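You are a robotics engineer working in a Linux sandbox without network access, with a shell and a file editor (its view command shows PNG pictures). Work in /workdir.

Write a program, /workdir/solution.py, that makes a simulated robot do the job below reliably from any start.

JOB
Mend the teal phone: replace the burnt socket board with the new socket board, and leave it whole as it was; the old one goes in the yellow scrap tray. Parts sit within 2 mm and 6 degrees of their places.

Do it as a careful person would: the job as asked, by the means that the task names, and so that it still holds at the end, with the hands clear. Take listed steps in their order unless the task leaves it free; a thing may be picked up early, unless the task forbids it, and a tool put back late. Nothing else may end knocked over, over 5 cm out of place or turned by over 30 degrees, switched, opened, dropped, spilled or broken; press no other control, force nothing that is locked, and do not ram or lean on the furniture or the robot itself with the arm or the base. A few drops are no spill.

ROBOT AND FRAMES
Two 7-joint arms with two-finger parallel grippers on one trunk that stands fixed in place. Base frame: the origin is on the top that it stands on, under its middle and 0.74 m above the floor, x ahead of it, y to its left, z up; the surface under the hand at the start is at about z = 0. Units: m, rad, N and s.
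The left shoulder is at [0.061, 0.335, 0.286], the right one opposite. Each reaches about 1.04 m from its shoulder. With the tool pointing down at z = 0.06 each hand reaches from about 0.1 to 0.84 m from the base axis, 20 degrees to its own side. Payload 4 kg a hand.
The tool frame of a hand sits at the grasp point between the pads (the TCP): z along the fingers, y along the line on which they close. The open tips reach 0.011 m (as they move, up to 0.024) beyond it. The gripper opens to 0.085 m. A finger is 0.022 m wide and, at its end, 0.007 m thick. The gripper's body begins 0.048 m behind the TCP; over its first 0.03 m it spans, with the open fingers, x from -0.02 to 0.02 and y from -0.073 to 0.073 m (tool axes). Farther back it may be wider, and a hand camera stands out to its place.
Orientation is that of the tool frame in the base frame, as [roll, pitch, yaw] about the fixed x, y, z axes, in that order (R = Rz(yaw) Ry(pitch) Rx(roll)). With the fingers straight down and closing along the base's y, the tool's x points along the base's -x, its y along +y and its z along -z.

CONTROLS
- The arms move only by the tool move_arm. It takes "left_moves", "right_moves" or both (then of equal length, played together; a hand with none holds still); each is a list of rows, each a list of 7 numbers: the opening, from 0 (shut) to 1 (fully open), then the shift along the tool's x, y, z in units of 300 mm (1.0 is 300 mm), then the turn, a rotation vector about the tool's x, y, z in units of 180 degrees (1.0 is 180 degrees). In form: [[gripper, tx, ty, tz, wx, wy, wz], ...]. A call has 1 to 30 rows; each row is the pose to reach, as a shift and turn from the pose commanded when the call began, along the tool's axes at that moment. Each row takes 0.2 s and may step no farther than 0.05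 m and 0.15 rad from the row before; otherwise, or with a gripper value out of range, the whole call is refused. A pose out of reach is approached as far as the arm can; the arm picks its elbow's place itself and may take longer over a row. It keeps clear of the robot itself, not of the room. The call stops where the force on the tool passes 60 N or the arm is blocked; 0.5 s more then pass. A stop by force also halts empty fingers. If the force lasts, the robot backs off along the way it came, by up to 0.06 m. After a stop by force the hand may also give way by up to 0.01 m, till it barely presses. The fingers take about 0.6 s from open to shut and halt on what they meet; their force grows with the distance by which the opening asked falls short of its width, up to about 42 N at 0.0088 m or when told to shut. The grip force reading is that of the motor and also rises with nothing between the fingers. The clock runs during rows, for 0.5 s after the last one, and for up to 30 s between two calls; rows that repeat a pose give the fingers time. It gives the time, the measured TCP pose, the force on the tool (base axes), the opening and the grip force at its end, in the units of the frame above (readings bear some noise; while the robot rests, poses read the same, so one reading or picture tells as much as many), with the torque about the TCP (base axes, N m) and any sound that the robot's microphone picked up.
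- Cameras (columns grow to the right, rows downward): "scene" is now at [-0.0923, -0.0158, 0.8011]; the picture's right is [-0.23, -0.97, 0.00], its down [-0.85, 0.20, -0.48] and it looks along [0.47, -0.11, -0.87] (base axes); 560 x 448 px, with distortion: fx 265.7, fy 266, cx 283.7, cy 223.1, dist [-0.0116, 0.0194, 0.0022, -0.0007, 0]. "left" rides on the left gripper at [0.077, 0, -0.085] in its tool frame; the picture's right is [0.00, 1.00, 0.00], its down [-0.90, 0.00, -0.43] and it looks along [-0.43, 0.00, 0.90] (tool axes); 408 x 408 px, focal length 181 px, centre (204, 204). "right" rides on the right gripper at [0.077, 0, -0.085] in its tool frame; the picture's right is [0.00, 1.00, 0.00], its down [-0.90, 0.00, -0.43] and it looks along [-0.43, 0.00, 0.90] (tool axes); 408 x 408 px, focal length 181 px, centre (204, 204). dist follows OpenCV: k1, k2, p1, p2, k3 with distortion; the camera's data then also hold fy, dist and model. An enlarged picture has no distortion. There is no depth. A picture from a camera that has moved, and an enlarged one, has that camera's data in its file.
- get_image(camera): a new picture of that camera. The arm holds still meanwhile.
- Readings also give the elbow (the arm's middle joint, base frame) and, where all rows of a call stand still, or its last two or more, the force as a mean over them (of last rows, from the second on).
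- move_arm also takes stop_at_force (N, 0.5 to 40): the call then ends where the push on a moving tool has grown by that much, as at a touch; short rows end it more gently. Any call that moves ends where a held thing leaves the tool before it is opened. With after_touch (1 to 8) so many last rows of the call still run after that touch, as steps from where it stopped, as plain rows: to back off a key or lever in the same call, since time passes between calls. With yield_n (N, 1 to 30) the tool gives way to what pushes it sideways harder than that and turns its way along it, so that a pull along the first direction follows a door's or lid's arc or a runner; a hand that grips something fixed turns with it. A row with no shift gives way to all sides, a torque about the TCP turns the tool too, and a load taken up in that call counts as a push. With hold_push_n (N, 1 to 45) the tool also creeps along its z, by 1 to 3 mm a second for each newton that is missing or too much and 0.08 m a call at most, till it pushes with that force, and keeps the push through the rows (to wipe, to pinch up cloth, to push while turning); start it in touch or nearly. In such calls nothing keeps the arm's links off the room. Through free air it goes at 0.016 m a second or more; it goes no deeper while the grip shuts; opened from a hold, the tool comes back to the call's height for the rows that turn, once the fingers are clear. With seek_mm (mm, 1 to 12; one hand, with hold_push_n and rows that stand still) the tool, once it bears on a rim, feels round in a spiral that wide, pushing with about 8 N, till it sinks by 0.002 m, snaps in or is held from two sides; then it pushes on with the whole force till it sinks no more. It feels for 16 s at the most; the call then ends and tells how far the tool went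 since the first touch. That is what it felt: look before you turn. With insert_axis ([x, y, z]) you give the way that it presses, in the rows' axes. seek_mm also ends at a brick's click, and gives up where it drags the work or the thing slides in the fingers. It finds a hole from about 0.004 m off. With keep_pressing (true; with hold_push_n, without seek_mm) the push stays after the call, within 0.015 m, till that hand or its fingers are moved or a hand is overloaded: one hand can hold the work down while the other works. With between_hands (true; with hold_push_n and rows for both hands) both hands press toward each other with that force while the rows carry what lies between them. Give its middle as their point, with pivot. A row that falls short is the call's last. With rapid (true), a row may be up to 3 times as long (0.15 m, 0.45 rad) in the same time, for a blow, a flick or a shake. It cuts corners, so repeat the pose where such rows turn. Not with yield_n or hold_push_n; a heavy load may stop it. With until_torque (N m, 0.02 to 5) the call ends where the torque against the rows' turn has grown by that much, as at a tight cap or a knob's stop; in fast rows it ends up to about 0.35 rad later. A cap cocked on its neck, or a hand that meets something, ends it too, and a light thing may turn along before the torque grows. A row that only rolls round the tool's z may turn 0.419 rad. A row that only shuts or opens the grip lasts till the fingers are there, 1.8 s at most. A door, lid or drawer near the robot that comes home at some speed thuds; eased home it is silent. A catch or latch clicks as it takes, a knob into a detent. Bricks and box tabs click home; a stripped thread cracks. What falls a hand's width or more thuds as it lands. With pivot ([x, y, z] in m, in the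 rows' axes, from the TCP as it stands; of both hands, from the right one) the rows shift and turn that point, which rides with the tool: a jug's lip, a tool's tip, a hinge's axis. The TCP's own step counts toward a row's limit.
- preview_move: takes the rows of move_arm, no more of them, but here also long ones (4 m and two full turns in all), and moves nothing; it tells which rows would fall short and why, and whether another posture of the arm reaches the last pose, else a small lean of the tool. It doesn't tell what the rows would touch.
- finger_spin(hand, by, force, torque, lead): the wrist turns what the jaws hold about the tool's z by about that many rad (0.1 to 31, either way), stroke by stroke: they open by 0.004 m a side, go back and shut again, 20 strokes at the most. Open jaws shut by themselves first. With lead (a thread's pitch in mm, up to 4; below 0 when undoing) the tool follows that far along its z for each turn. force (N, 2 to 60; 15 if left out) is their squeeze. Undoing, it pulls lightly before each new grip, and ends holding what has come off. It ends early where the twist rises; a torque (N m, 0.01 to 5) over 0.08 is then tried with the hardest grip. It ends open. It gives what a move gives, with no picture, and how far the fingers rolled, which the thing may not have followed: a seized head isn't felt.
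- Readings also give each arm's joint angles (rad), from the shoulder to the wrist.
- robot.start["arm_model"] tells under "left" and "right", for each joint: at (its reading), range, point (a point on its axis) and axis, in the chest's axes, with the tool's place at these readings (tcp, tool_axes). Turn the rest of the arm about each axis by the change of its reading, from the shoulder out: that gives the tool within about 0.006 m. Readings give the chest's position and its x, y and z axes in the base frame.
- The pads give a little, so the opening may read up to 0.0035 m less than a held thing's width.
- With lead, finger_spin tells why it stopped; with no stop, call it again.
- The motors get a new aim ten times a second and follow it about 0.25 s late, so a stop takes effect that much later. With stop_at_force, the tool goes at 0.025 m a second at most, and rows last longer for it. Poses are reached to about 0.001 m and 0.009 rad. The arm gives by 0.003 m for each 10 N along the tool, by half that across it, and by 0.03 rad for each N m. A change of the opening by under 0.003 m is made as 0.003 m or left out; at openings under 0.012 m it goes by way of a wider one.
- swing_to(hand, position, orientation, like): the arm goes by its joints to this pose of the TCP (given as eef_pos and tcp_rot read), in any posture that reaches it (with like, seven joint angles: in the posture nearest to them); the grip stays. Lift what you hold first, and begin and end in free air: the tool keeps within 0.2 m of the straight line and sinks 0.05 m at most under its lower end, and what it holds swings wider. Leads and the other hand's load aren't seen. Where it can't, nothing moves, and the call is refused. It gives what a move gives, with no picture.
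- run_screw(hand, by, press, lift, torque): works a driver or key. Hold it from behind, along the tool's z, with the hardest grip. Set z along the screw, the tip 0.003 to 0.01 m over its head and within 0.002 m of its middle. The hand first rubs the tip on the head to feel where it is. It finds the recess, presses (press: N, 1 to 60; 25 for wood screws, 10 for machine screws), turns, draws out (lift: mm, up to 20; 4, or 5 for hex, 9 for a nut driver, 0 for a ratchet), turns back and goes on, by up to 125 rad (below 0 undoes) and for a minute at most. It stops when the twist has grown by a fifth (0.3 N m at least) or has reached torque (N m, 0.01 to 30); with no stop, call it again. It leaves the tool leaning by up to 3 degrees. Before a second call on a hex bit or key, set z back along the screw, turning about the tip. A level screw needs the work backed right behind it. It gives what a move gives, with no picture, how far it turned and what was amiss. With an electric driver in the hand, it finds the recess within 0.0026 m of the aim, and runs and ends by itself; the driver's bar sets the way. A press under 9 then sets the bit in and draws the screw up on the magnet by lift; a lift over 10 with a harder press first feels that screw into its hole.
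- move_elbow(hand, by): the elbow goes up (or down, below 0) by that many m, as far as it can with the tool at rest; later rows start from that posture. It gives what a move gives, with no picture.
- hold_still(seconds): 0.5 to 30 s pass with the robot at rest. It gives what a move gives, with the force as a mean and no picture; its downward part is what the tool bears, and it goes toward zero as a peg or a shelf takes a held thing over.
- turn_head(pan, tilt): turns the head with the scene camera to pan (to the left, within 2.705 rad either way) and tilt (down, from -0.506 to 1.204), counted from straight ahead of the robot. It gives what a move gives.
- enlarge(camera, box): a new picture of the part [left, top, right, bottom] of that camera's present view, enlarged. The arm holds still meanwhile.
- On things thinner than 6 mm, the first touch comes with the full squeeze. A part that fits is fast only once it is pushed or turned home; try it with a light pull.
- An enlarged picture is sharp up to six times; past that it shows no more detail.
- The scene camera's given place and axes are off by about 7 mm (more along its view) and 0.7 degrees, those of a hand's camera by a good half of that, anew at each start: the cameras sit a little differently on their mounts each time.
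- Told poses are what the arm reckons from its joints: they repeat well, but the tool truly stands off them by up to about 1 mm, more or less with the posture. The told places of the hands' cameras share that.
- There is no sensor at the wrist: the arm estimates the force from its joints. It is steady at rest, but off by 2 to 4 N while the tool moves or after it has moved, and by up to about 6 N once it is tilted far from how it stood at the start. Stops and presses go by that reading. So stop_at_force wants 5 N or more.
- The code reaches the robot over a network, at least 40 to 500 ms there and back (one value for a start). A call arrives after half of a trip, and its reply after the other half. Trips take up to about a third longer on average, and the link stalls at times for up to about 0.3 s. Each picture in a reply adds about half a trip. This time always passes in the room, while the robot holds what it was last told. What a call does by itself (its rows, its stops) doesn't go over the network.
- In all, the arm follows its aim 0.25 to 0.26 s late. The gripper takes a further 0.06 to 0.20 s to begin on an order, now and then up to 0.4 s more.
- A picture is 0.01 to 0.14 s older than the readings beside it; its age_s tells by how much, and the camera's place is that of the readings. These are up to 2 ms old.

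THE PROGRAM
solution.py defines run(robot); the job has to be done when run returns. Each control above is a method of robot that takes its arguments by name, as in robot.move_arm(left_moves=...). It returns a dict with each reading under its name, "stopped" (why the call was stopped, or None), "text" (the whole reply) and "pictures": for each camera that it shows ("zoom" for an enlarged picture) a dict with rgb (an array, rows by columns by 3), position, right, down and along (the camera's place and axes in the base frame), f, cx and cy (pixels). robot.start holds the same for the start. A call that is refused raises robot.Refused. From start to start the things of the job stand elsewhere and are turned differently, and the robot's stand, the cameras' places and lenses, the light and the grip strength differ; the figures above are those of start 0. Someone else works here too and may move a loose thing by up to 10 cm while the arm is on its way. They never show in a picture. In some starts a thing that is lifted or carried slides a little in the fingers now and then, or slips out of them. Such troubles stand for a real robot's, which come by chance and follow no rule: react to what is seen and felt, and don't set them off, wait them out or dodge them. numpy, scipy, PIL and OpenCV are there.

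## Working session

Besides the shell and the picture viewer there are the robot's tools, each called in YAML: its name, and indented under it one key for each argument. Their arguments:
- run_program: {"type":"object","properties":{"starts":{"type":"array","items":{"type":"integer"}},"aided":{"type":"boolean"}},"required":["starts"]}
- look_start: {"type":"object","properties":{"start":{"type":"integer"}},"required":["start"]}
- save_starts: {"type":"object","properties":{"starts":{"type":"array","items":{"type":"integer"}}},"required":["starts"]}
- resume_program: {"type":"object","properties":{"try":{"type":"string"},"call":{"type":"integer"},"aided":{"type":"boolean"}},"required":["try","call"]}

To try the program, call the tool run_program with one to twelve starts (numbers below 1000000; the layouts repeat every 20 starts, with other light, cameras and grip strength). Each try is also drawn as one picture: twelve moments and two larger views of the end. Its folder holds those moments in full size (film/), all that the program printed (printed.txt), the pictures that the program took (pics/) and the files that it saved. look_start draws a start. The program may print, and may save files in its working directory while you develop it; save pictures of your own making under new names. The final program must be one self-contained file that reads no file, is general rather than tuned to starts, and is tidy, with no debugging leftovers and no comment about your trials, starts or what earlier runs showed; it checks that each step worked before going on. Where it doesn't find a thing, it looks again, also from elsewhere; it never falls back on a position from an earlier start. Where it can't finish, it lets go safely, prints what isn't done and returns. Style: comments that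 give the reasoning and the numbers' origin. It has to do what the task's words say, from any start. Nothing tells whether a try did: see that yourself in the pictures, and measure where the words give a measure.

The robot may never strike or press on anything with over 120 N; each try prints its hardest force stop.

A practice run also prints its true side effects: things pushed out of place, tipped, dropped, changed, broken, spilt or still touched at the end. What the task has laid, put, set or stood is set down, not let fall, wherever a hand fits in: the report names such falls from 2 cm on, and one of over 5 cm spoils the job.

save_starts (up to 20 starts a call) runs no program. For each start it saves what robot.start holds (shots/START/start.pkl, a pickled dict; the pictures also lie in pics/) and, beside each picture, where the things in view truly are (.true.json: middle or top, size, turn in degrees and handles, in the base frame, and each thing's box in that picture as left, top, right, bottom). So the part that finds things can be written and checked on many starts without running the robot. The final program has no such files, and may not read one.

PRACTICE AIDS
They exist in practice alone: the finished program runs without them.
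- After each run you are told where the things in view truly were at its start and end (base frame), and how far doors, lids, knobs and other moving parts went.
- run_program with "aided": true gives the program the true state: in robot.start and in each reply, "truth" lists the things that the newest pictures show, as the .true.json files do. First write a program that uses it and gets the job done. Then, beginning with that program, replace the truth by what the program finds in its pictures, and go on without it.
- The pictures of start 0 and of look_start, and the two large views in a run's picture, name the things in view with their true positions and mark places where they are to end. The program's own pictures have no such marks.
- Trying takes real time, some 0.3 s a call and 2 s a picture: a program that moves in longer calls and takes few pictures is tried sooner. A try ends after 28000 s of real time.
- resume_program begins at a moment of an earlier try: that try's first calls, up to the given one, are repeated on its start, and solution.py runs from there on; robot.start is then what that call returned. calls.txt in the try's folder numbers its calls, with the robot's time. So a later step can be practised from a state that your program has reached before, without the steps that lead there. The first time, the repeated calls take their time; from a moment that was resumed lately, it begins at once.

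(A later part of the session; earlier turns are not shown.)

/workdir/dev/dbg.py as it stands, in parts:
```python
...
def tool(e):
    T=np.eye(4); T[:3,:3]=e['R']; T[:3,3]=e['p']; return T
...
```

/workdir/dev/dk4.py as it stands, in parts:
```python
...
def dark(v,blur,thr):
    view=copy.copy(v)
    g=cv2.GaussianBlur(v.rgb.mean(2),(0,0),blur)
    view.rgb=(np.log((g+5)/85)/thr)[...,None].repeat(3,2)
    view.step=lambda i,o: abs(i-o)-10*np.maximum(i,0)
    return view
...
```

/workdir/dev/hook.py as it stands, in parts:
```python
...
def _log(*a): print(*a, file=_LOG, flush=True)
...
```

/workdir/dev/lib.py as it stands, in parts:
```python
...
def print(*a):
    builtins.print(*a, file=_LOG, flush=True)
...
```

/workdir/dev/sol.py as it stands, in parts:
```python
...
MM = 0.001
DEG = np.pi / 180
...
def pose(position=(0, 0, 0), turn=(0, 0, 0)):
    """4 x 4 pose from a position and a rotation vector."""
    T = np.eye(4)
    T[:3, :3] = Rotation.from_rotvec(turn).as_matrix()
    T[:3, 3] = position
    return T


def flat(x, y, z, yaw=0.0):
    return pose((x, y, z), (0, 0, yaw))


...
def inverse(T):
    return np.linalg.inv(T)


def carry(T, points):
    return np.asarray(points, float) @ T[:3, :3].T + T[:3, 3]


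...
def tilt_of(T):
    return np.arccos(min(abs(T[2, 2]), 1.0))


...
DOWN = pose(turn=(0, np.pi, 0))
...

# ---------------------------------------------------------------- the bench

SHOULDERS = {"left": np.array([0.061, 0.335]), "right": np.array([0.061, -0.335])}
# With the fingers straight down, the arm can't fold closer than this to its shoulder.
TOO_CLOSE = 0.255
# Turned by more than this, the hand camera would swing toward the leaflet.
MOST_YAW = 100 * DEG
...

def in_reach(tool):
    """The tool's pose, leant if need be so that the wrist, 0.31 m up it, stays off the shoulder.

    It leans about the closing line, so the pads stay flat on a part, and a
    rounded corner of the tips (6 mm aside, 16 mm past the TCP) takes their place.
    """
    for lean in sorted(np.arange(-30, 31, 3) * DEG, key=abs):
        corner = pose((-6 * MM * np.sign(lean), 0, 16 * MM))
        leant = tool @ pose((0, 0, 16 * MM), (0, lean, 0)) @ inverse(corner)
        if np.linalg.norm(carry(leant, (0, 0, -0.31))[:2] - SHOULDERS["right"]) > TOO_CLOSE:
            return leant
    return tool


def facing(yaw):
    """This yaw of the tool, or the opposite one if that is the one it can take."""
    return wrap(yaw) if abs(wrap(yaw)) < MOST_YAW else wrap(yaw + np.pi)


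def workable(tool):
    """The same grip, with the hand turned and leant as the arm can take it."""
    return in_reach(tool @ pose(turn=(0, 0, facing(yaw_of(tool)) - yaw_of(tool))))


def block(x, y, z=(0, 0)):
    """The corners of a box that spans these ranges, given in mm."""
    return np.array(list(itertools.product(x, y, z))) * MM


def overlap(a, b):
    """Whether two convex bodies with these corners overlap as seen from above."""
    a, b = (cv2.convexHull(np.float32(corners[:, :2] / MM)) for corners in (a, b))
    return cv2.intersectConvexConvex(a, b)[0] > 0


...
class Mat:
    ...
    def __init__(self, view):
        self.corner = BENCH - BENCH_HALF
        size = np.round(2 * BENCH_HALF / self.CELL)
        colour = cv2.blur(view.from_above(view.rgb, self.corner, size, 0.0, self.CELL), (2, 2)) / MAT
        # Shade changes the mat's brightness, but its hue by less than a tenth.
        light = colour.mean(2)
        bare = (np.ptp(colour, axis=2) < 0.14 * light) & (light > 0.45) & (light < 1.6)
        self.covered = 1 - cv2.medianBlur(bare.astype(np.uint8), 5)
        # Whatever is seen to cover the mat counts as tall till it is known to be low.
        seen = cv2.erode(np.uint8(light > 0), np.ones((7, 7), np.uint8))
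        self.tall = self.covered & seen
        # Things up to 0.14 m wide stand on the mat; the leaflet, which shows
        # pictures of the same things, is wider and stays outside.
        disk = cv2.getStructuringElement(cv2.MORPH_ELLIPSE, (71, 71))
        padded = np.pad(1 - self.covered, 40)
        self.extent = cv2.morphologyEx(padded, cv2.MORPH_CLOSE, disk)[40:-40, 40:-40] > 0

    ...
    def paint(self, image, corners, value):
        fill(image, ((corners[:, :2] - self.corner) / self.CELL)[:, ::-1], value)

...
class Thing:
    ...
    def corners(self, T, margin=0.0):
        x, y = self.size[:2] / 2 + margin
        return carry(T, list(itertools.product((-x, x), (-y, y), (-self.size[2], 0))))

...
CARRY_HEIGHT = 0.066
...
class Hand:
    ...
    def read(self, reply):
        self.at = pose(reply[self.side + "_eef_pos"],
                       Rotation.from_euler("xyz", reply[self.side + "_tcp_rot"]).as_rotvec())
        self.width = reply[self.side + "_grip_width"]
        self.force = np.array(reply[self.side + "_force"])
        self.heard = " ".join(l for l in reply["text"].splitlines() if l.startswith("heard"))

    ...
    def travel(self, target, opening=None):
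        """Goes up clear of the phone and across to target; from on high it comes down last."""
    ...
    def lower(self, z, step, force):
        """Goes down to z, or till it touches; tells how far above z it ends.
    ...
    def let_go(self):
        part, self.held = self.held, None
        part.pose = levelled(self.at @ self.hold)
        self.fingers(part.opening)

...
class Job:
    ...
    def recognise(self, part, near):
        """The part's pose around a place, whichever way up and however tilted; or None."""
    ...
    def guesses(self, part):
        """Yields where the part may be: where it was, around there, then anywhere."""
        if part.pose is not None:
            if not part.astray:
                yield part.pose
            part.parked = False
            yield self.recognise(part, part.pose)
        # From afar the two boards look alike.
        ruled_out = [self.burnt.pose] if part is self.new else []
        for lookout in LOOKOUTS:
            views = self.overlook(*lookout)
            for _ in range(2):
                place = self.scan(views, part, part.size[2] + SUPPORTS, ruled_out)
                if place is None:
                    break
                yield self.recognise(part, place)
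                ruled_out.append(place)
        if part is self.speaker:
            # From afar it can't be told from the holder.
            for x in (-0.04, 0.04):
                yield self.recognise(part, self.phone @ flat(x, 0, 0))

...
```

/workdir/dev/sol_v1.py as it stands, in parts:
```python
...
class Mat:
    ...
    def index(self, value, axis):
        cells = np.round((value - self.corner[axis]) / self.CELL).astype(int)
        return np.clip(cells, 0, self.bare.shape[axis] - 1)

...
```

View /tmp/a.png

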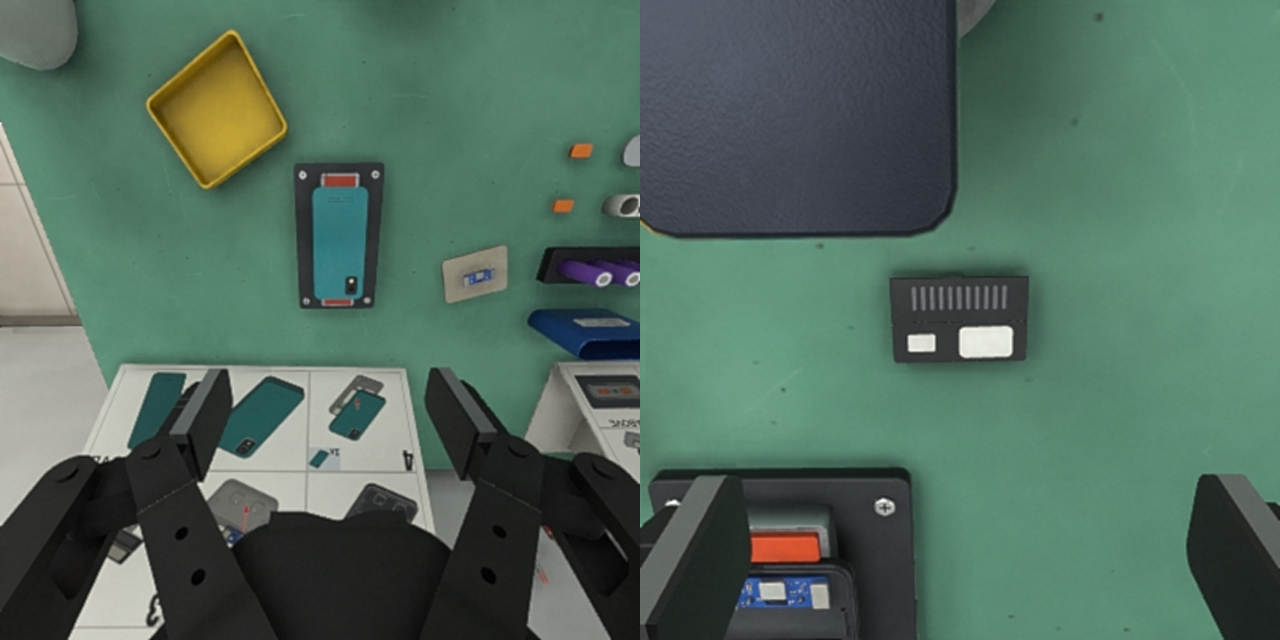

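```bash
cd /workdir; python - <<'E'
import cv2,numpy as np,json
def load(n):
    d=json.load(open(f'runs/037_start43/pics/{n}.json')); im=cv2.imread(f'runs/037_start43/pics/{n}.png'); return d,im
def ray(d,u,v):
    r=np.array(d['right'])*(u-d['cx'])/d['f']+np.array(d['down'])*(v-d['cy'])/d['f']+np.array(d['along']); return np.array(d['position']),r
rows=[];cols=[]
for n in ('121_zoom','125_zoom','129_zoom','168_zoom','136_zoom','164_zoom','191_zoom'):
    d,im=load(n); im=im.astype(float); dark=(im[...,1]-im[...,2]<22)&(im.mean(2)<110)
    H,W=dark.shape
    out=[n,im.shape]
    if n[:3] in('121','125','129','168'):
        u={'121':330,'125':100,'129':30,'168':30}[n[:3]]*W//400
        v=np.argmin(dark[:,u]); p,r=ray(d,u+.5,v); rows.append((p,r)); out+=['front',u,v,[round((p+r*(z-p[2])/r[2])[0],4) for z in (0.06,0.08,0.1,0.107)]]
    if n[:3]!='121':
        v=20; u=np.argmin(dark[v]); p,r=ray(d,u,v+.5); cols.append((p,r)); out+=['side',[round((p+r*(z-p[2])/r[2])[1],4) for z in (0.06,0.08,0.1,0.107)]]
    else:
        v=5; u=np.argmax(dark[v]); p,r=ray(d,u,v+.5); out+=['other side',[round((p+r*(z-p[2])/r[2])[1],4) for z in (0.06,0.08,0.1,0.107)]]
    print(*out)
E
ls runs/037_start43/film; python - <<'E'
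import pickle
s=pickle.load(open('/workdir/shots/0/start.pkl','rb')); print(s.keys()); print(s['arm_model'].keys())
E
```

```text
121_zoom (408, 408, 3) front 336 50 [np.float64(0.0761), np.float64(0.0755), np.float64(0.0748), np.float64(0.0746)] other side [np.float64(-0.0208), np.float64(-0.0221), np.float64(-0.0233), np.float64(-0.0237)]
125_zoom (408, 408, 3) front 102 152 [np.float64(0.0854), np.float64(0.0804), np.float64(0.0754), np.float64(0.0736)] side [np.float64(0.0339), np.float64(0.0332), np.float64(0.0326), np.float64(0.0324)]
129_zoom (408, 408, 3) front 30 159 [np.float64(0.0924), np.float64(0.0837), np.float64(0.0751), np.float64(0.0721)] side [np.float64(0.0329), np.float64(0.0318), np.float64(0.0307), np.float64(0.0303)]
168_zoom (408, 408, 3) front 30 155 [np.float64(0.0917), np.float64(0.0833), np.float64(0.0749), np.float64(0.072)] side [np.float64(0.032), np.float64(0.0313), np.float64(0.0307), np.float64(0.0304)]
136_zoom (408, 408, 3) side [np.float64(0.0358), np.float64(0.0325), np.float64(0.0291), np.float64(0.028)]
164_zoom (408, 408, 3) side [np.float64(0.0342), np.float64(0.0318), np.float64(0.0294), np.float64(0.0286)]
191_zoom (408, 408, 3) side [np.float64(0.0331), np.float64(0.0315), np.float64(0.03), np.float64(0.0294)]
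00_0s.png
01_25s.png
02_47s.png
03_70s.png
04_94s.png
05_120s.png
06_162s.png
07_207s.png
08_257s.png
09_318s.png
10_395s.png
11_479s.png
dict_keys(['stopped', 'text', 'time', 'left_eef_pos', 'left_tcp_rot', 'left_force', 'left_wrist_torque', 'left_grip_width', 'left_gripper_force', 'left_joint angles', 'left_elbow', 'right_eef_pos', 'right_tcp_rot', 'right_force', 'right_wrist_torque', 'right_grip_width', 'right_gripper_force', 'right_joint angles', 'right_elbow', 'chest position', 'chest axes', 'head pan, tilt', 'pictures', 'arm_model'])
dict_keys(['left', 'right'])
```

View /workdir/start0/pics/000_scene.png

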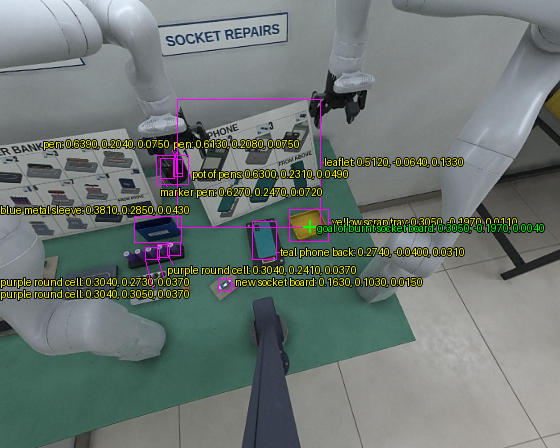

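```bash
cd /workdir; python - <<'E'
import cv2,numpy as np,glob,json
fs=sorted(glob.glob('runs/037_start42/pics/*.png'))
fs=[f for f in fs if 26<int(f.split('/')[-1][:3])<60 or 150<int(f.split('/')[-1][:3])][:15]
ims=[]
for f in fs:
    im=cv2.resize(cv2.imread(f),(300,300),interpolation=cv2.INTER_AREA); cv2.putText(im,f.split('/')[-1][:3]+str(json.load(open(f[:-3]+'json'))['position']),(4,14),0,0.45,(0,255,255),1); ims.append(im)
while len(ims)%5: ims.append(np.zeros_like(ims[0]))
cv2.imwrite('/tmp/a.png',np.vstack([np.hstack(ims[i:i+5]) for i in range(0,len(ims),5)]))
E
```

```text
(no output)
```

View /tmp/a.png

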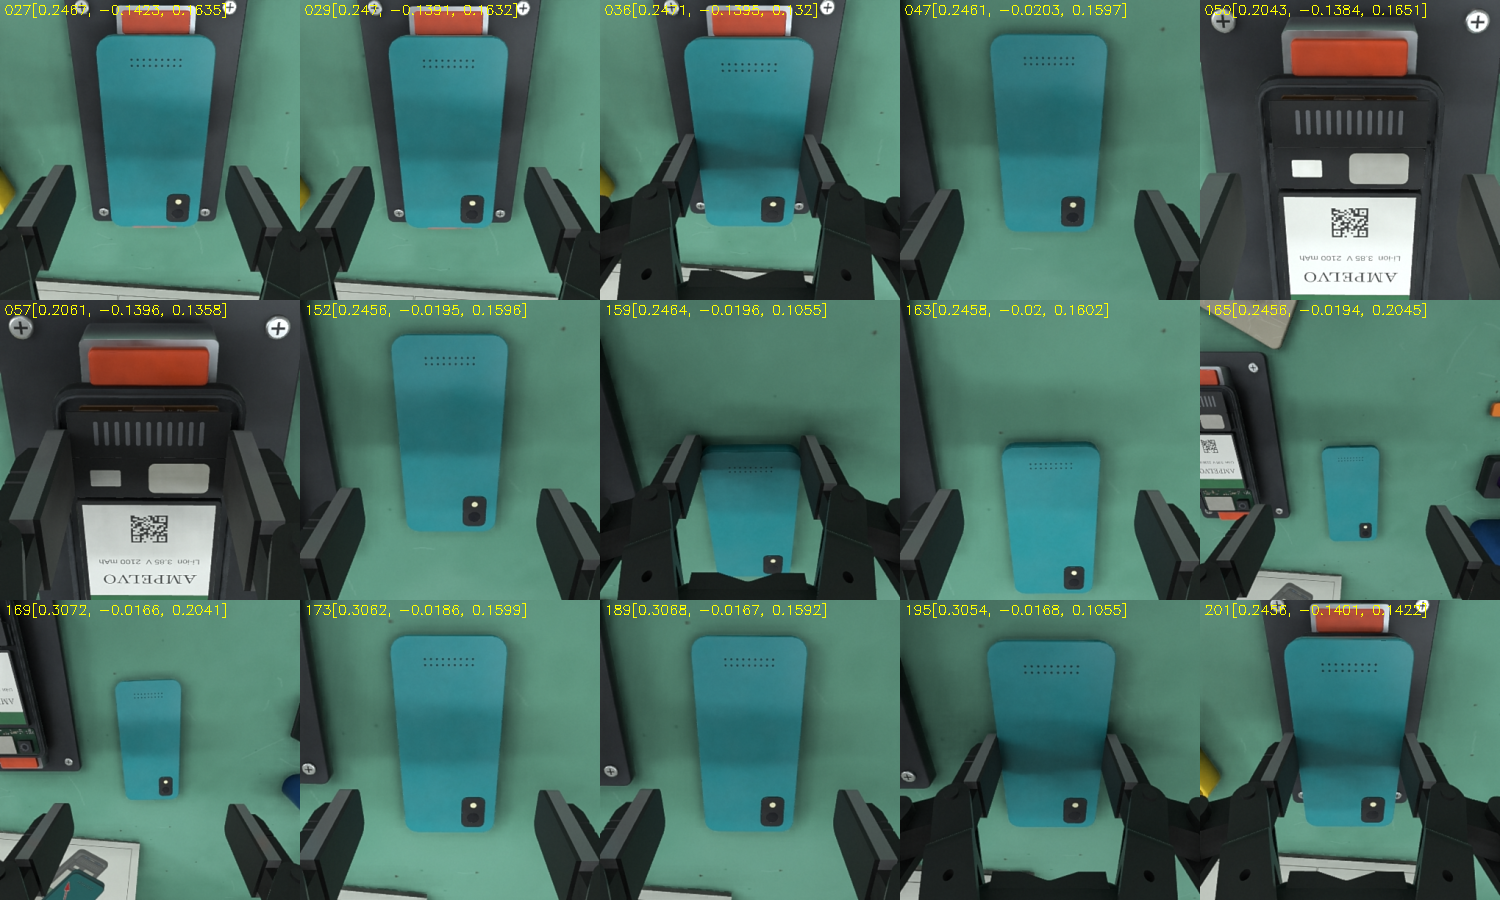

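```bash
cd /workdir; python - <<'E'
s=open('dev/sol.py').read()
def rep(a,b):
    global s
    assert s.count(a)==1,a
    s=s.replace(a,b)
a=s.index('def in_reach(tool):'); b=s.index('def facing(yaw):')
s=s[:a]+'''def in_reach(tool):
    """The tool's pose, leant as little as will keep the hand clear of the robot itself.

    The wrist, 0.31 m up the tool, stays off the shoulder, and the camera's line of
    sight 15 mm off the mast's foot. The tool leans about the closing line, so the
    pads stay flat on a part, and a rounded corner of the tips (6 mm aside, 16 mm
    past the TCP) takes their place.
    """
    def leant(angle):
        corner = pose((-6 * MM * np.sign(angle), 0, 16 * MM))
        return tool @ pose((0, 0, 16 * MM), (0, angle, 0)) @ inverse(corner)

    def shortfall(T):
        wrist, lens = carry(T, [(0, 0, -0.31), (0.077, 0, -0.085)])
        sight = np.linspace(lens, tool[:3, 3] * (1, 1, 0), 30)
        return (max(TOO_CLOSE - np.linalg.norm(wrist[:2] - SHOULDERS["right"]), 0)
                + max(0.015 - (abs(sight) - MAST_FOOT.max(0)).max(1).min(), 0))

    return min(map(leant, sorted(np.arange(-30, 31, 3) * DEG, key=abs)), key=shortfall)


'''+s[b:]
a=s.index('def block(x, y, z=(0, 0)):'); b=s.index('def overlap(a, b):')
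blk=s[a:b]; s=s[:a]+s[b:]
rep('''SHOULDERS = {''',blk+'''SHOULDERS = {''')
rep('''# ---------------------------------------------------------------- the bench

def block''','''# ---------------------------------------------------------------- the bench

def block''')
rep('''# Turned by more than this, the hand camera''','''# The foot of the mast that bears the robot's head, triangulated with the hand camera.
MAST_FOOT = block((-75, 75), (-28, 28), (0, 100))
# Turned by more than this, the hand camera''')
rep('''        self.tall = self.covered & seen
''','''        self.tall = self.covered & seen
        self.paint(self.tall, MAST_FOOT, 1)
''')
rep('''            part.parked = False
            yield self.recognise(part, part.pose)
''','''            part.parked, part.misses = False, 0
            yield self.recognise(part, part.pose)
''')
open('dev/sol.py','w').write(s)
E
export PYTHONPATH=dev:$PYTHONPATH
cat > dev/f1.py <<'E'
from lv import *
import glob
print('lean of planned grip / spot / matches')
for y in (0,0.03,0.05):
  for yaw in (0,45,90):
    print(y,yaw,[[int(round(tilt_of(in_reach(flat(x,y,z,yaw*DEG)@DOWN))/DEG)) for z in (0.0235,0.075,0.12)] for x in (0.1,0.115,0.13,0.145,0.16,0.175)])
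# nominal poses of all layouts
import json
for i in range(20):
    t=json.load(open(glob.glob(f'shots/{i}/pics/*scene.true.json')[0]))
    t=t if isinstance(t,list) else t.get('things',t)
    for o in t:
        if o['name']=='new socket board':
            x,y,_=o['centre']; yaw=(o['yaw']+90)*DEG
            print(i,(x,y,o['yaw']+90),[int(round(tilt_of(in_reach(flat(x,y,z,yaw)@DOWN))/DEG)) for z in (0.0347,0.075)])
E
python dev/f1.py; grep -n "Tally\|def draw_map" -A8 dev/sol.py | head -12
```

```text
lean of planned grip / spot / matches
0 0 [[30, 30, 30], [27, 24, 18], [21, 12, 6], [12, 0, 0], [6, 0, 0], [0, 0, 0]]
0 45 [[30, 30, 27], [24, 15, 9], [12, 0, 0], [0, 0, 0], [0, 0, 0], [0, 0, 0]]
0 90 [[0, 0, 0], [0, 0, 0], [0, 0, 0], [0, 0, 0], [0, 0, 0], [0, 0, 0]]
0.03 0 [[30, 30, 30], [27, 24, 18], [21, 12, 6], [12, 0, 0], [6, 0, 0], [0, 0, 0]]
0.03 45 [[30, 30, 27], [24, 15, 9], [12, 0, 0], [0, 0, 0], [0, 0, 0], [0, 0, 0]]
0.03 90 [[0, 0, 0], [0, 0, 0], [0, 0, 0], [0, 0, 0], [0, 0, 0], [0, 0, 0]]
0.05 0 [[0, 0, 0], [0, 0, 0], [0, 0, 0], [0, 0, 0], [0, 0, 0], [0, 0, 0]]
0.05 45 [[30, 30, 27], [24, 15, 9], [12, 0, 0], [0, 0, 0], [0, 0, 0], [0, 0, 0]]
0.05 90 [[0, 0, 0], [0, 0, 0], [0, 0, 0], [0, 0, 0], [0, 0, 0], [0, 0, 0]]
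0 (0.163, 0.103, 27.0) [0, 0]
1 (0.223, 0.094, -29.0) [0, 0]
2 (0.192, -0.1, -29.0) [0, 0]
3 (0.317, 0.138, 15.0) [0, 0]
4 (0.128, 0.075, -32.0) [0, 0]
5 (0.178, 0.097, -15.0) [0, 0]
6 (0.164, 0.06, 10.0) [0, 0]
7 (0.199, 0.118, -23.0) [0, 0]
8 (0.28, 0.093, 7.0) [0, 0]
9 (0.218, 0.126, 10.0) [0, 0]
10 (0.38, 0.12, 22.0) [0, 0]
11 (0.258, 0.035, -19.0) [0, 0]
12 (0.324, 0.094, 25.0) [0, 0]
13 (0.23, 0.126, 30.0) [0, 0]
14 (0.358, 0.105, 19.0) [0, 0]
15 (0.218, 0.09, -8.0) [0, 0]
16 (0.173, 0.088, 17.0) [0, 0]
17 (0.269, 0.06, -21.0) [0, 0]
18 (0.246, 0.086, -15.0) [0, 0]
19 (0.289, 0.086, -37.0) [0, 0]
1070:    def draw_map(self):
1071-        self.mat = Mat(self.overview)
1072-        # The margins take in the holder and the parts board, and the lookout's slant.
1073-        for thing, margin in ((self.back, 0.04), (self.tray, 0.025), (self.new, 0.045)):
1074-            if thing.pose is not None:
1075-                self.mat.paint(self.mat.tall, thing.corners(thing.pose, margin), 0)
1076-
1077-    def calibrate(self):
1078-        """Measures how the camera truly sits, from the fingers' outline against bare mat."""
```

```bash
cd /workdir; python - <<'E'
s=open('dev/sol.py').read()
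def rep(a,b):
    global s
    assert s.count(a)==1,a
    s=s.replace(a,b)
rep('''        self.paint(self.tall, MAST_FOOT, 1)
''','')
rep('''                self.mat.paint(self.mat.tall, thing.corners(thing.pose, margin), 0)
''','''                self.mat.paint(self.mat.tall, thing.corners(thing.pose, margin), 0)
        self.mat.paint(self.mat.tall, MAST_FOOT, 1)
''')
open('dev/sol.py','w').write(s)
E
cat > dev/e_foot.py <<'E'

# ==== experiment: the loudspeaker is first laid right by the mast's foot
_park = Job.park
_DONE = []
def park(self, part):
    if part is self.speaker and not _DONE:
        _DONE.append(1)
        rng = np.random.default_rng(int(abs(self.whole['position'][0] * 1e7)) % 100003)
        x, y, yaw = rng.uniform(0.1, 0.14), rng.uniform(-0.025, 0.01), rng.uniform(-25, 25) * DEG
        self.hand.travel(flat(x, y, CARRY_HEIGHT, yaw) @ DOWN); self.hand.lower(0.028, 0.003, 8); self.hand.let_go()
        _log('==== LAID', x, y, yaw / DEG); return
    _park(self, part)
Job.park = park
E
cat dev/sol.py dev/hook.py dev/e_foot.py > solution.py
```

```text
(no output)
```

run_program:
  starts: [3,9,13,18]
  aided: true

```text
start 3: the program ran to its end; ended at 240 s after 190 calls; force stops 0; side effects: none; picture: runs/039_start3/film.png
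truly, at the start (base frame, m): new socket board middle [0.317, 0.138, 0.015], turned -75.0 degrees; teal phone back middle [0.274, -0.04, 0.031], turned -90.0 degrees; yellow scrap tray top [0.149, -0.161, 0.004], turned -60.0 degrees; leaflet middle [0.549, -0.149, 0.133], turned -92.0 degrees; pencil middle [0.599, 0.236, 0.089], turned -9.0 degrees; pen middle [0.613, 0.208, 0.075], turned 49.0 degrees; pen middle [0.639, 0.204, 0.075], turned 111.0 degrees; small parts board middle [0.317, 0.138, 0.007], turned -75.0 degrees; blue metal sleeve middle [0.381, 0.285, 0.043], turned -90.0 degrees; pencil middle [0.662, 0.225, 0.089], turned 170.0 degrees; marker pen middle [0.627, 0.247, 0.072], turned 37.0 degrees; purple round cell middle [0.304, 0.241, 0.037], turned -90.0 degrees; pot of pens middle [0.63, 0.231, 0.049], turned -70.0 degrees; purple round cell middle [0.304, 0.273, 0.037], turned -90.0 degrees; purple round cell middle [0.304, 0.305, 0.037], turned -90.0 degrees; orange dust cap middle [0.234, 0.22, 0.005], turned -90.0 degrees
truly, at the end (base frame, m): new socket board middle [0.223, -0.04, 0.03], turned -90.0 degrees; teal phone back middle [0.274, -0.04, 0.031], turned -90.0 degrees; burnt socket board middle [0.14, -0.175, 0.006], turned -27.0 degrees; yellow scrap tray top [0.149, -0.161, 0.004], turned -60.0 degrees; yellow scrap tray middle [0.149, -0.161, 0.011], turned -60.0 degrees; small parts board middle [0.317, 0.138, 0.007], turned -75.0 degrees; leaflet middle [0.549, -0.149, 0.133], turned -92.0 degrees; orange dust cap middle [0.234, 0.22, 0.005], turned -90.0 degrees; purple round cell middle [0.304, 0.241, 0.037], turned -90.0 degrees; purple round cell middle [0.304, 0.369, 0.037], turned -90.0 degrees; purple round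 cell middle [0.304, 0.337, 0.037], turned -90.0 degrees; orange dust cap middle [0.179, 0.22, 0.005], turned -90.0 degrees; blue metal sleeve middle [0.381, 0.285, 0.043], turned -90.0 degrees; purple round cell middle [0.304, 0.305, 0.037], turned -90.0 degrees; purple round cell middle [0.304, 0.273, 0.037], turned -90.0 degrees; leaflet middle [0.548, 0.5, 0.133], turned -90.0 degrees
Trying again: the new board slipped out of the fingers.
The phone is mended.

start 9: the program ran to its end; ended at 207 s after 175 calls; force stops 0; side effects: none; picture: runs/039_start9/film.png
truly, at the start (base frame, m): new socket board middle [0.218, 0.126, 0.015], turned -80.0 degrees; teal phone back middle [0.274, -0.04, 0.031], turned -90.0 degrees; yellow scrap tray top [0.22, -0.21, 0.004], turned -112.0 degrees; leaflet middle [0.511, -0.141, 0.133], turned -85.0 degrees; pencil middle [0.599, 0.236, 0.089], turned -9.0 degrees; pen middle [0.613, 0.208, 0.075], turned 49.0 degrees; pen middle [0.639, 0.204, 0.075], turned 111.0 degrees; pencil middle [0.662, 0.225, 0.089], turned 170.0 degrees; marker pen middle [0.627, 0.247, 0.072], turned 37.0 degrees; blue metal sleeve middle [0.381, 0.285, 0.043], turned -90.0 degrees; purple round cell middle [0.304, 0.241, 0.037], turned -90.0 degrees; yellow scrap tray middle [0.22, -0.21, 0.011], turned -112.0 degrees; pot of pens middle [0.63, 0.231, 0.049], turned -70.0 degrees; purple round cell middle [0.304, 0.273, 0.037], turned -90.0 degrees; purple round cell middle [0.304, 0.305, 0.037], turned -90.0 degrees; small parts board middle [0.218, 0.126, 0.007], turned -80.0 degrees
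truly, at the end (base frame, m): new socket board middle [0.223, -0.04, 0.03], turned -90.0 degrees; teal phone back middle [0.274, -0.04, 0.031], turned -90.0 degrees; burnt socket board middle [0.213, -0.223, 0.006], turned -53.0 degrees; yellow scrap tray top [0.22, -0.21, 0.004], turned -112.0 degrees; small parts board middle [0.218, 0.126, 0.007], turned -80.0 degrees; yellow scrap tray middle [0.22, -0.21, 0.011], turned -112.0 degrees; leaflet middle [0.511, -0.141, 0.133], turned -85.0 degrees; orange dust cap middle [0.234, 0.22, 0.005], turned -90.0 degrees; purple round cell middle [0.304, 0.241, 0.037], turned -90.0 degrees; purple round cell middle [0.304, 0.369, 0.037], turned -90.0 degrees; purple round cell middle [0.304, 0.337, 0.037], turned -90.0 degrees; orange dust cap middle [0.179, 0.22, 0.005], turned -90.0 degrees; blue metal sleeve middle [0.381, 0.285, 0.043], turned -90.0 degrees; purple round cell middle [0.304, 0.305, 0.037], turned -90.0 degrees; purple round cell middle [0.304, 0.273, 0.037], turned -90.0 degrees; leaflet middle [0.548, 0.5, 0.133], turned -90.0 degrees
Trying again: the loudspeaker sits askew in the fingers.
The phone is mended.

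start 13: the program ran to its end; ended at 1848 s after 1263 calls; force stops 0; side effects: none; picture: runs/039_start13/film.png
truly, at the start (base frame, m): new socket board middle [0.23, 0.126, 0.015], turned -60.0 degrees; teal phone back middle [0.274, -0.04, 0.031], turned -90.0 degrees; yellow scrap tray top [0.28, -0.213, 0.004], turned -122.0 degrees; pencil middle [0.599, 0.236, 0.089], turned -9.0 degrees; pen middle [0.613, 0.208, 0.075], turned 49.0 degrees; leaflet middle [0.488, -0.108, 0.133], turned -86.0 degrees; pen middle [0.639, 0.204, 0.075], turned 111.0 degrees; blue metal sleeve middle [0.381, 0.285, 0.043], turned -90.0 degrees; pencil middle [0.662, 0.225, 0.089], turned 170.0 degrees; marker pen middle [0.627, 0.247, 0.072], turned 37.0 degrees; purple round cell middle [0.304, 0.241, 0.037], turned -90.0 degrees; pot of pens middle [0.63, 0.231, 0.049], turned -70.0 degrees; purple round cell middle [0.304, 0.273, 0.037], turned -90.0 degrees; purple round cell middle [0.304, 0.305, 0.037], turned -90.0 degrees; small parts board middle [0.23, 0.126, 0.007], turned -60.0 degrees; purple round cell middle [0.304, 0.337, 0.037], turned -90.0 degrees
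truly, at the end (base frame, m): new socket board middle [0.221, -0.039, 0.03], turned -106.0 degrees; teal phone back middle [0.274, -0.04, 0.033], turned -90.0 degrees; burnt socket board middle [0.281, -0.218, 0.006], turned -62.0 degrees; yellow scrap tray top [0.28, -0.213, 0.004], turned -122.0 degrees; leaflet middle [0.488, -0.108, 0.133], turned -86.0 degrees; yellow scrap tray middle [0.28, -0.213, 0.011], turned -122.0 degrees; small parts board middle [0.23, 0.126, 0.007], turned -60.0 degrees; orange dust cap middle [0.234, 0.22, 0.005], turned -90.0 degrees; purple round cell middle [0.304, 0.241, 0.037], turned -90.0 degrees; purple round cell middle [0.304, 0.369, 0.037], turned -90.0 degrees; purple round cell middle [0.304, 0.337, 0.037], turned -90.0 degrees; orange dust cap middle [0.179, 0.22, 0.005], turned -90.0 degrees; blue metal sleeve middle [0.381, 0.285, 0.043], turned -90.0 degrees; purple round cell middle [0.304, 0.305, 0.037], turned -90.0 degrees; purple round cell middle [0.304, 0.273, 0.037], turned -90.0 degrees; leaflet middle [0.548, 0.5, 0.133], turned -90.0 degrees
Trying again: the loudspeaker sits askew in the fingers.
Trying again: the loudspeaker slipped out of the fingers.
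Trying again: the loudspeaker isn't to be made out in the fingers.
Trying again: the loudspeaker didn't snap home.
Trying again: the loudspeaker didn't snap home.
Trying again: the loudspeaker didn't snap home.
Trying again: the loudspeaker didn't snap home.
Trying again: the loudspeaker didn't snap home.
Trying again: the loudspeaker didn't snap home.
Trying again: the loudspeaker didn't snap home.
Trying again: the loudspeaker didn't snap home.
Trying again: the loudspeaker didn't snap home.
Trying again: the loudspeaker didn't snap home.
Trying again: the loudspeaker didn't snap home.
Trying again: the loudspeaker didn't snap home.
Trying again: the loudspeaker didn't snap home.
Trying again: the phone back didn't snap home.
Trying again: the phone back didn't snap home.
Trying again: the phone back didn't snap home.
Trying again: the phone back didn't snap home.
Trying again: the phone back didn't snap home.
Trying again: the phone back didn't snap home.
Trying again: the phone back didn't snap home.
Trying again: the phone back didn't snap home.
Trying again: the phone back didn't snap home.
Trying again: the phone back didn't snap home.
Trying again: the phone back didn't snap home.
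Trying again: the phone back didn't snap home.
Trying again: the phone back didn't snap home.
Trying again: the phone back didn't snap home.
Trying again: the phone back didn't snap home.
Trying again: the phone back didn't snap home.
Trying again: the phone back didn't snap home.
Trying again: the phone back didn't snap home.
Trying again: the phone back didn't snap home.
Trying again: the phone back didn't snap home.
Stopped: the phone back couldn't be brought to its place. Not done: snap the back on.

start 18: the program ran to its end; ended at 200 s after 174 calls; force stops 0; side effects: none; picture: runs/039_start18/film.png
truly, at the start (base frame, m): new socket board middle [0.246, 0.086, 0.015], turned -105.0 degrees; teal phone back middle [0.274, -0.04, 0.031], turned -90.0 degrees; yellow scrap tray top [0.266, -0.213, 0.004], turned -120.0 degrees; pencil middle [0.599, 0.236, 0.089], turned -9.0 degrees; pen middle [0.613, 0.208, 0.075], turned 49.0 degrees; leaflet middle [0.547, -0.108, 0.133], turned -88.0 degrees; pen middle [0.639, 0.204, 0.075], turned 111.0 degrees; blue metal sleeve middle [0.381, 0.285, 0.043], turned -90.0 degrees; pencil middle [0.662, 0.225, 0.089], turned 170.0 degrees; marker pen middle [0.627, 0.247, 0.072], turned 37.0 degrees; purple round cell middle [0.304, 0.241, 0.037], turned -90.0 degrees; purple round cell middle [0.304, 0.273, 0.037], turned -90.0 degrees; pot of pens middle [0.63, 0.231, 0.049], turned -70.0 degrees; purple round cell middle [0.304, 0.305, 0.037], turned -90.0 degrees; small parts board middle [0.246, 0.086, 0.007], turned -105.0 degrees; purple round cell middle [0.304, 0.337, 0.037], turned -90.0 degrees
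truly, at the end (base frame, m): new socket board middle [0.224, -0.04, 0.03], turned -90.0 degrees; teal phone back middle [0.274, -0.04, 0.031], turned -90.0 degrees; burnt socket board middle [0.263, -0.222, 0.006], turned -61.0 degrees; yellow scrap tray top [0.266, -0.213, 0.004], turned -120.0 degrees; small parts board middle [0.246, 0.086, 0.007], turned -105.0 degrees; yellow scrap tray middle [0.266, -0.213, 0.011], turned -120.0 degrees; leaflet middle [0.547, -0.108, 0.133], turned -88.0 degrees; orange dust cap middle [0.234, 0.22, 0.005], turned -90.0 degrees; purple round cell middle [0.304, 0.241, 0.037], turned -90.0 degrees; purple round cell middle [0.304, 0.369, 0.037], turned -90.0 degrees; purple round cell middle [0.304, 0.337, 0.037], turned -90.0 degrees; orange dust cap middle [0.179, 0.22, 0.005], turned -90.0 degrees; blue metal sleeve middle [0.381, 0.285, 0.043], turned -90.0 degrees; purple round cell middle [0.304, 0.305, 0.037], turned -90.0 degrees; purple round cell middle [0.304, 0.273, 0.037], turned -90.0 degrees; leaflet middle [0.548, 0.5, 0.133], turned -90.0 degrees
Trying again: the loudspeaker sits askew in the fingers.
The phone is mended.
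```

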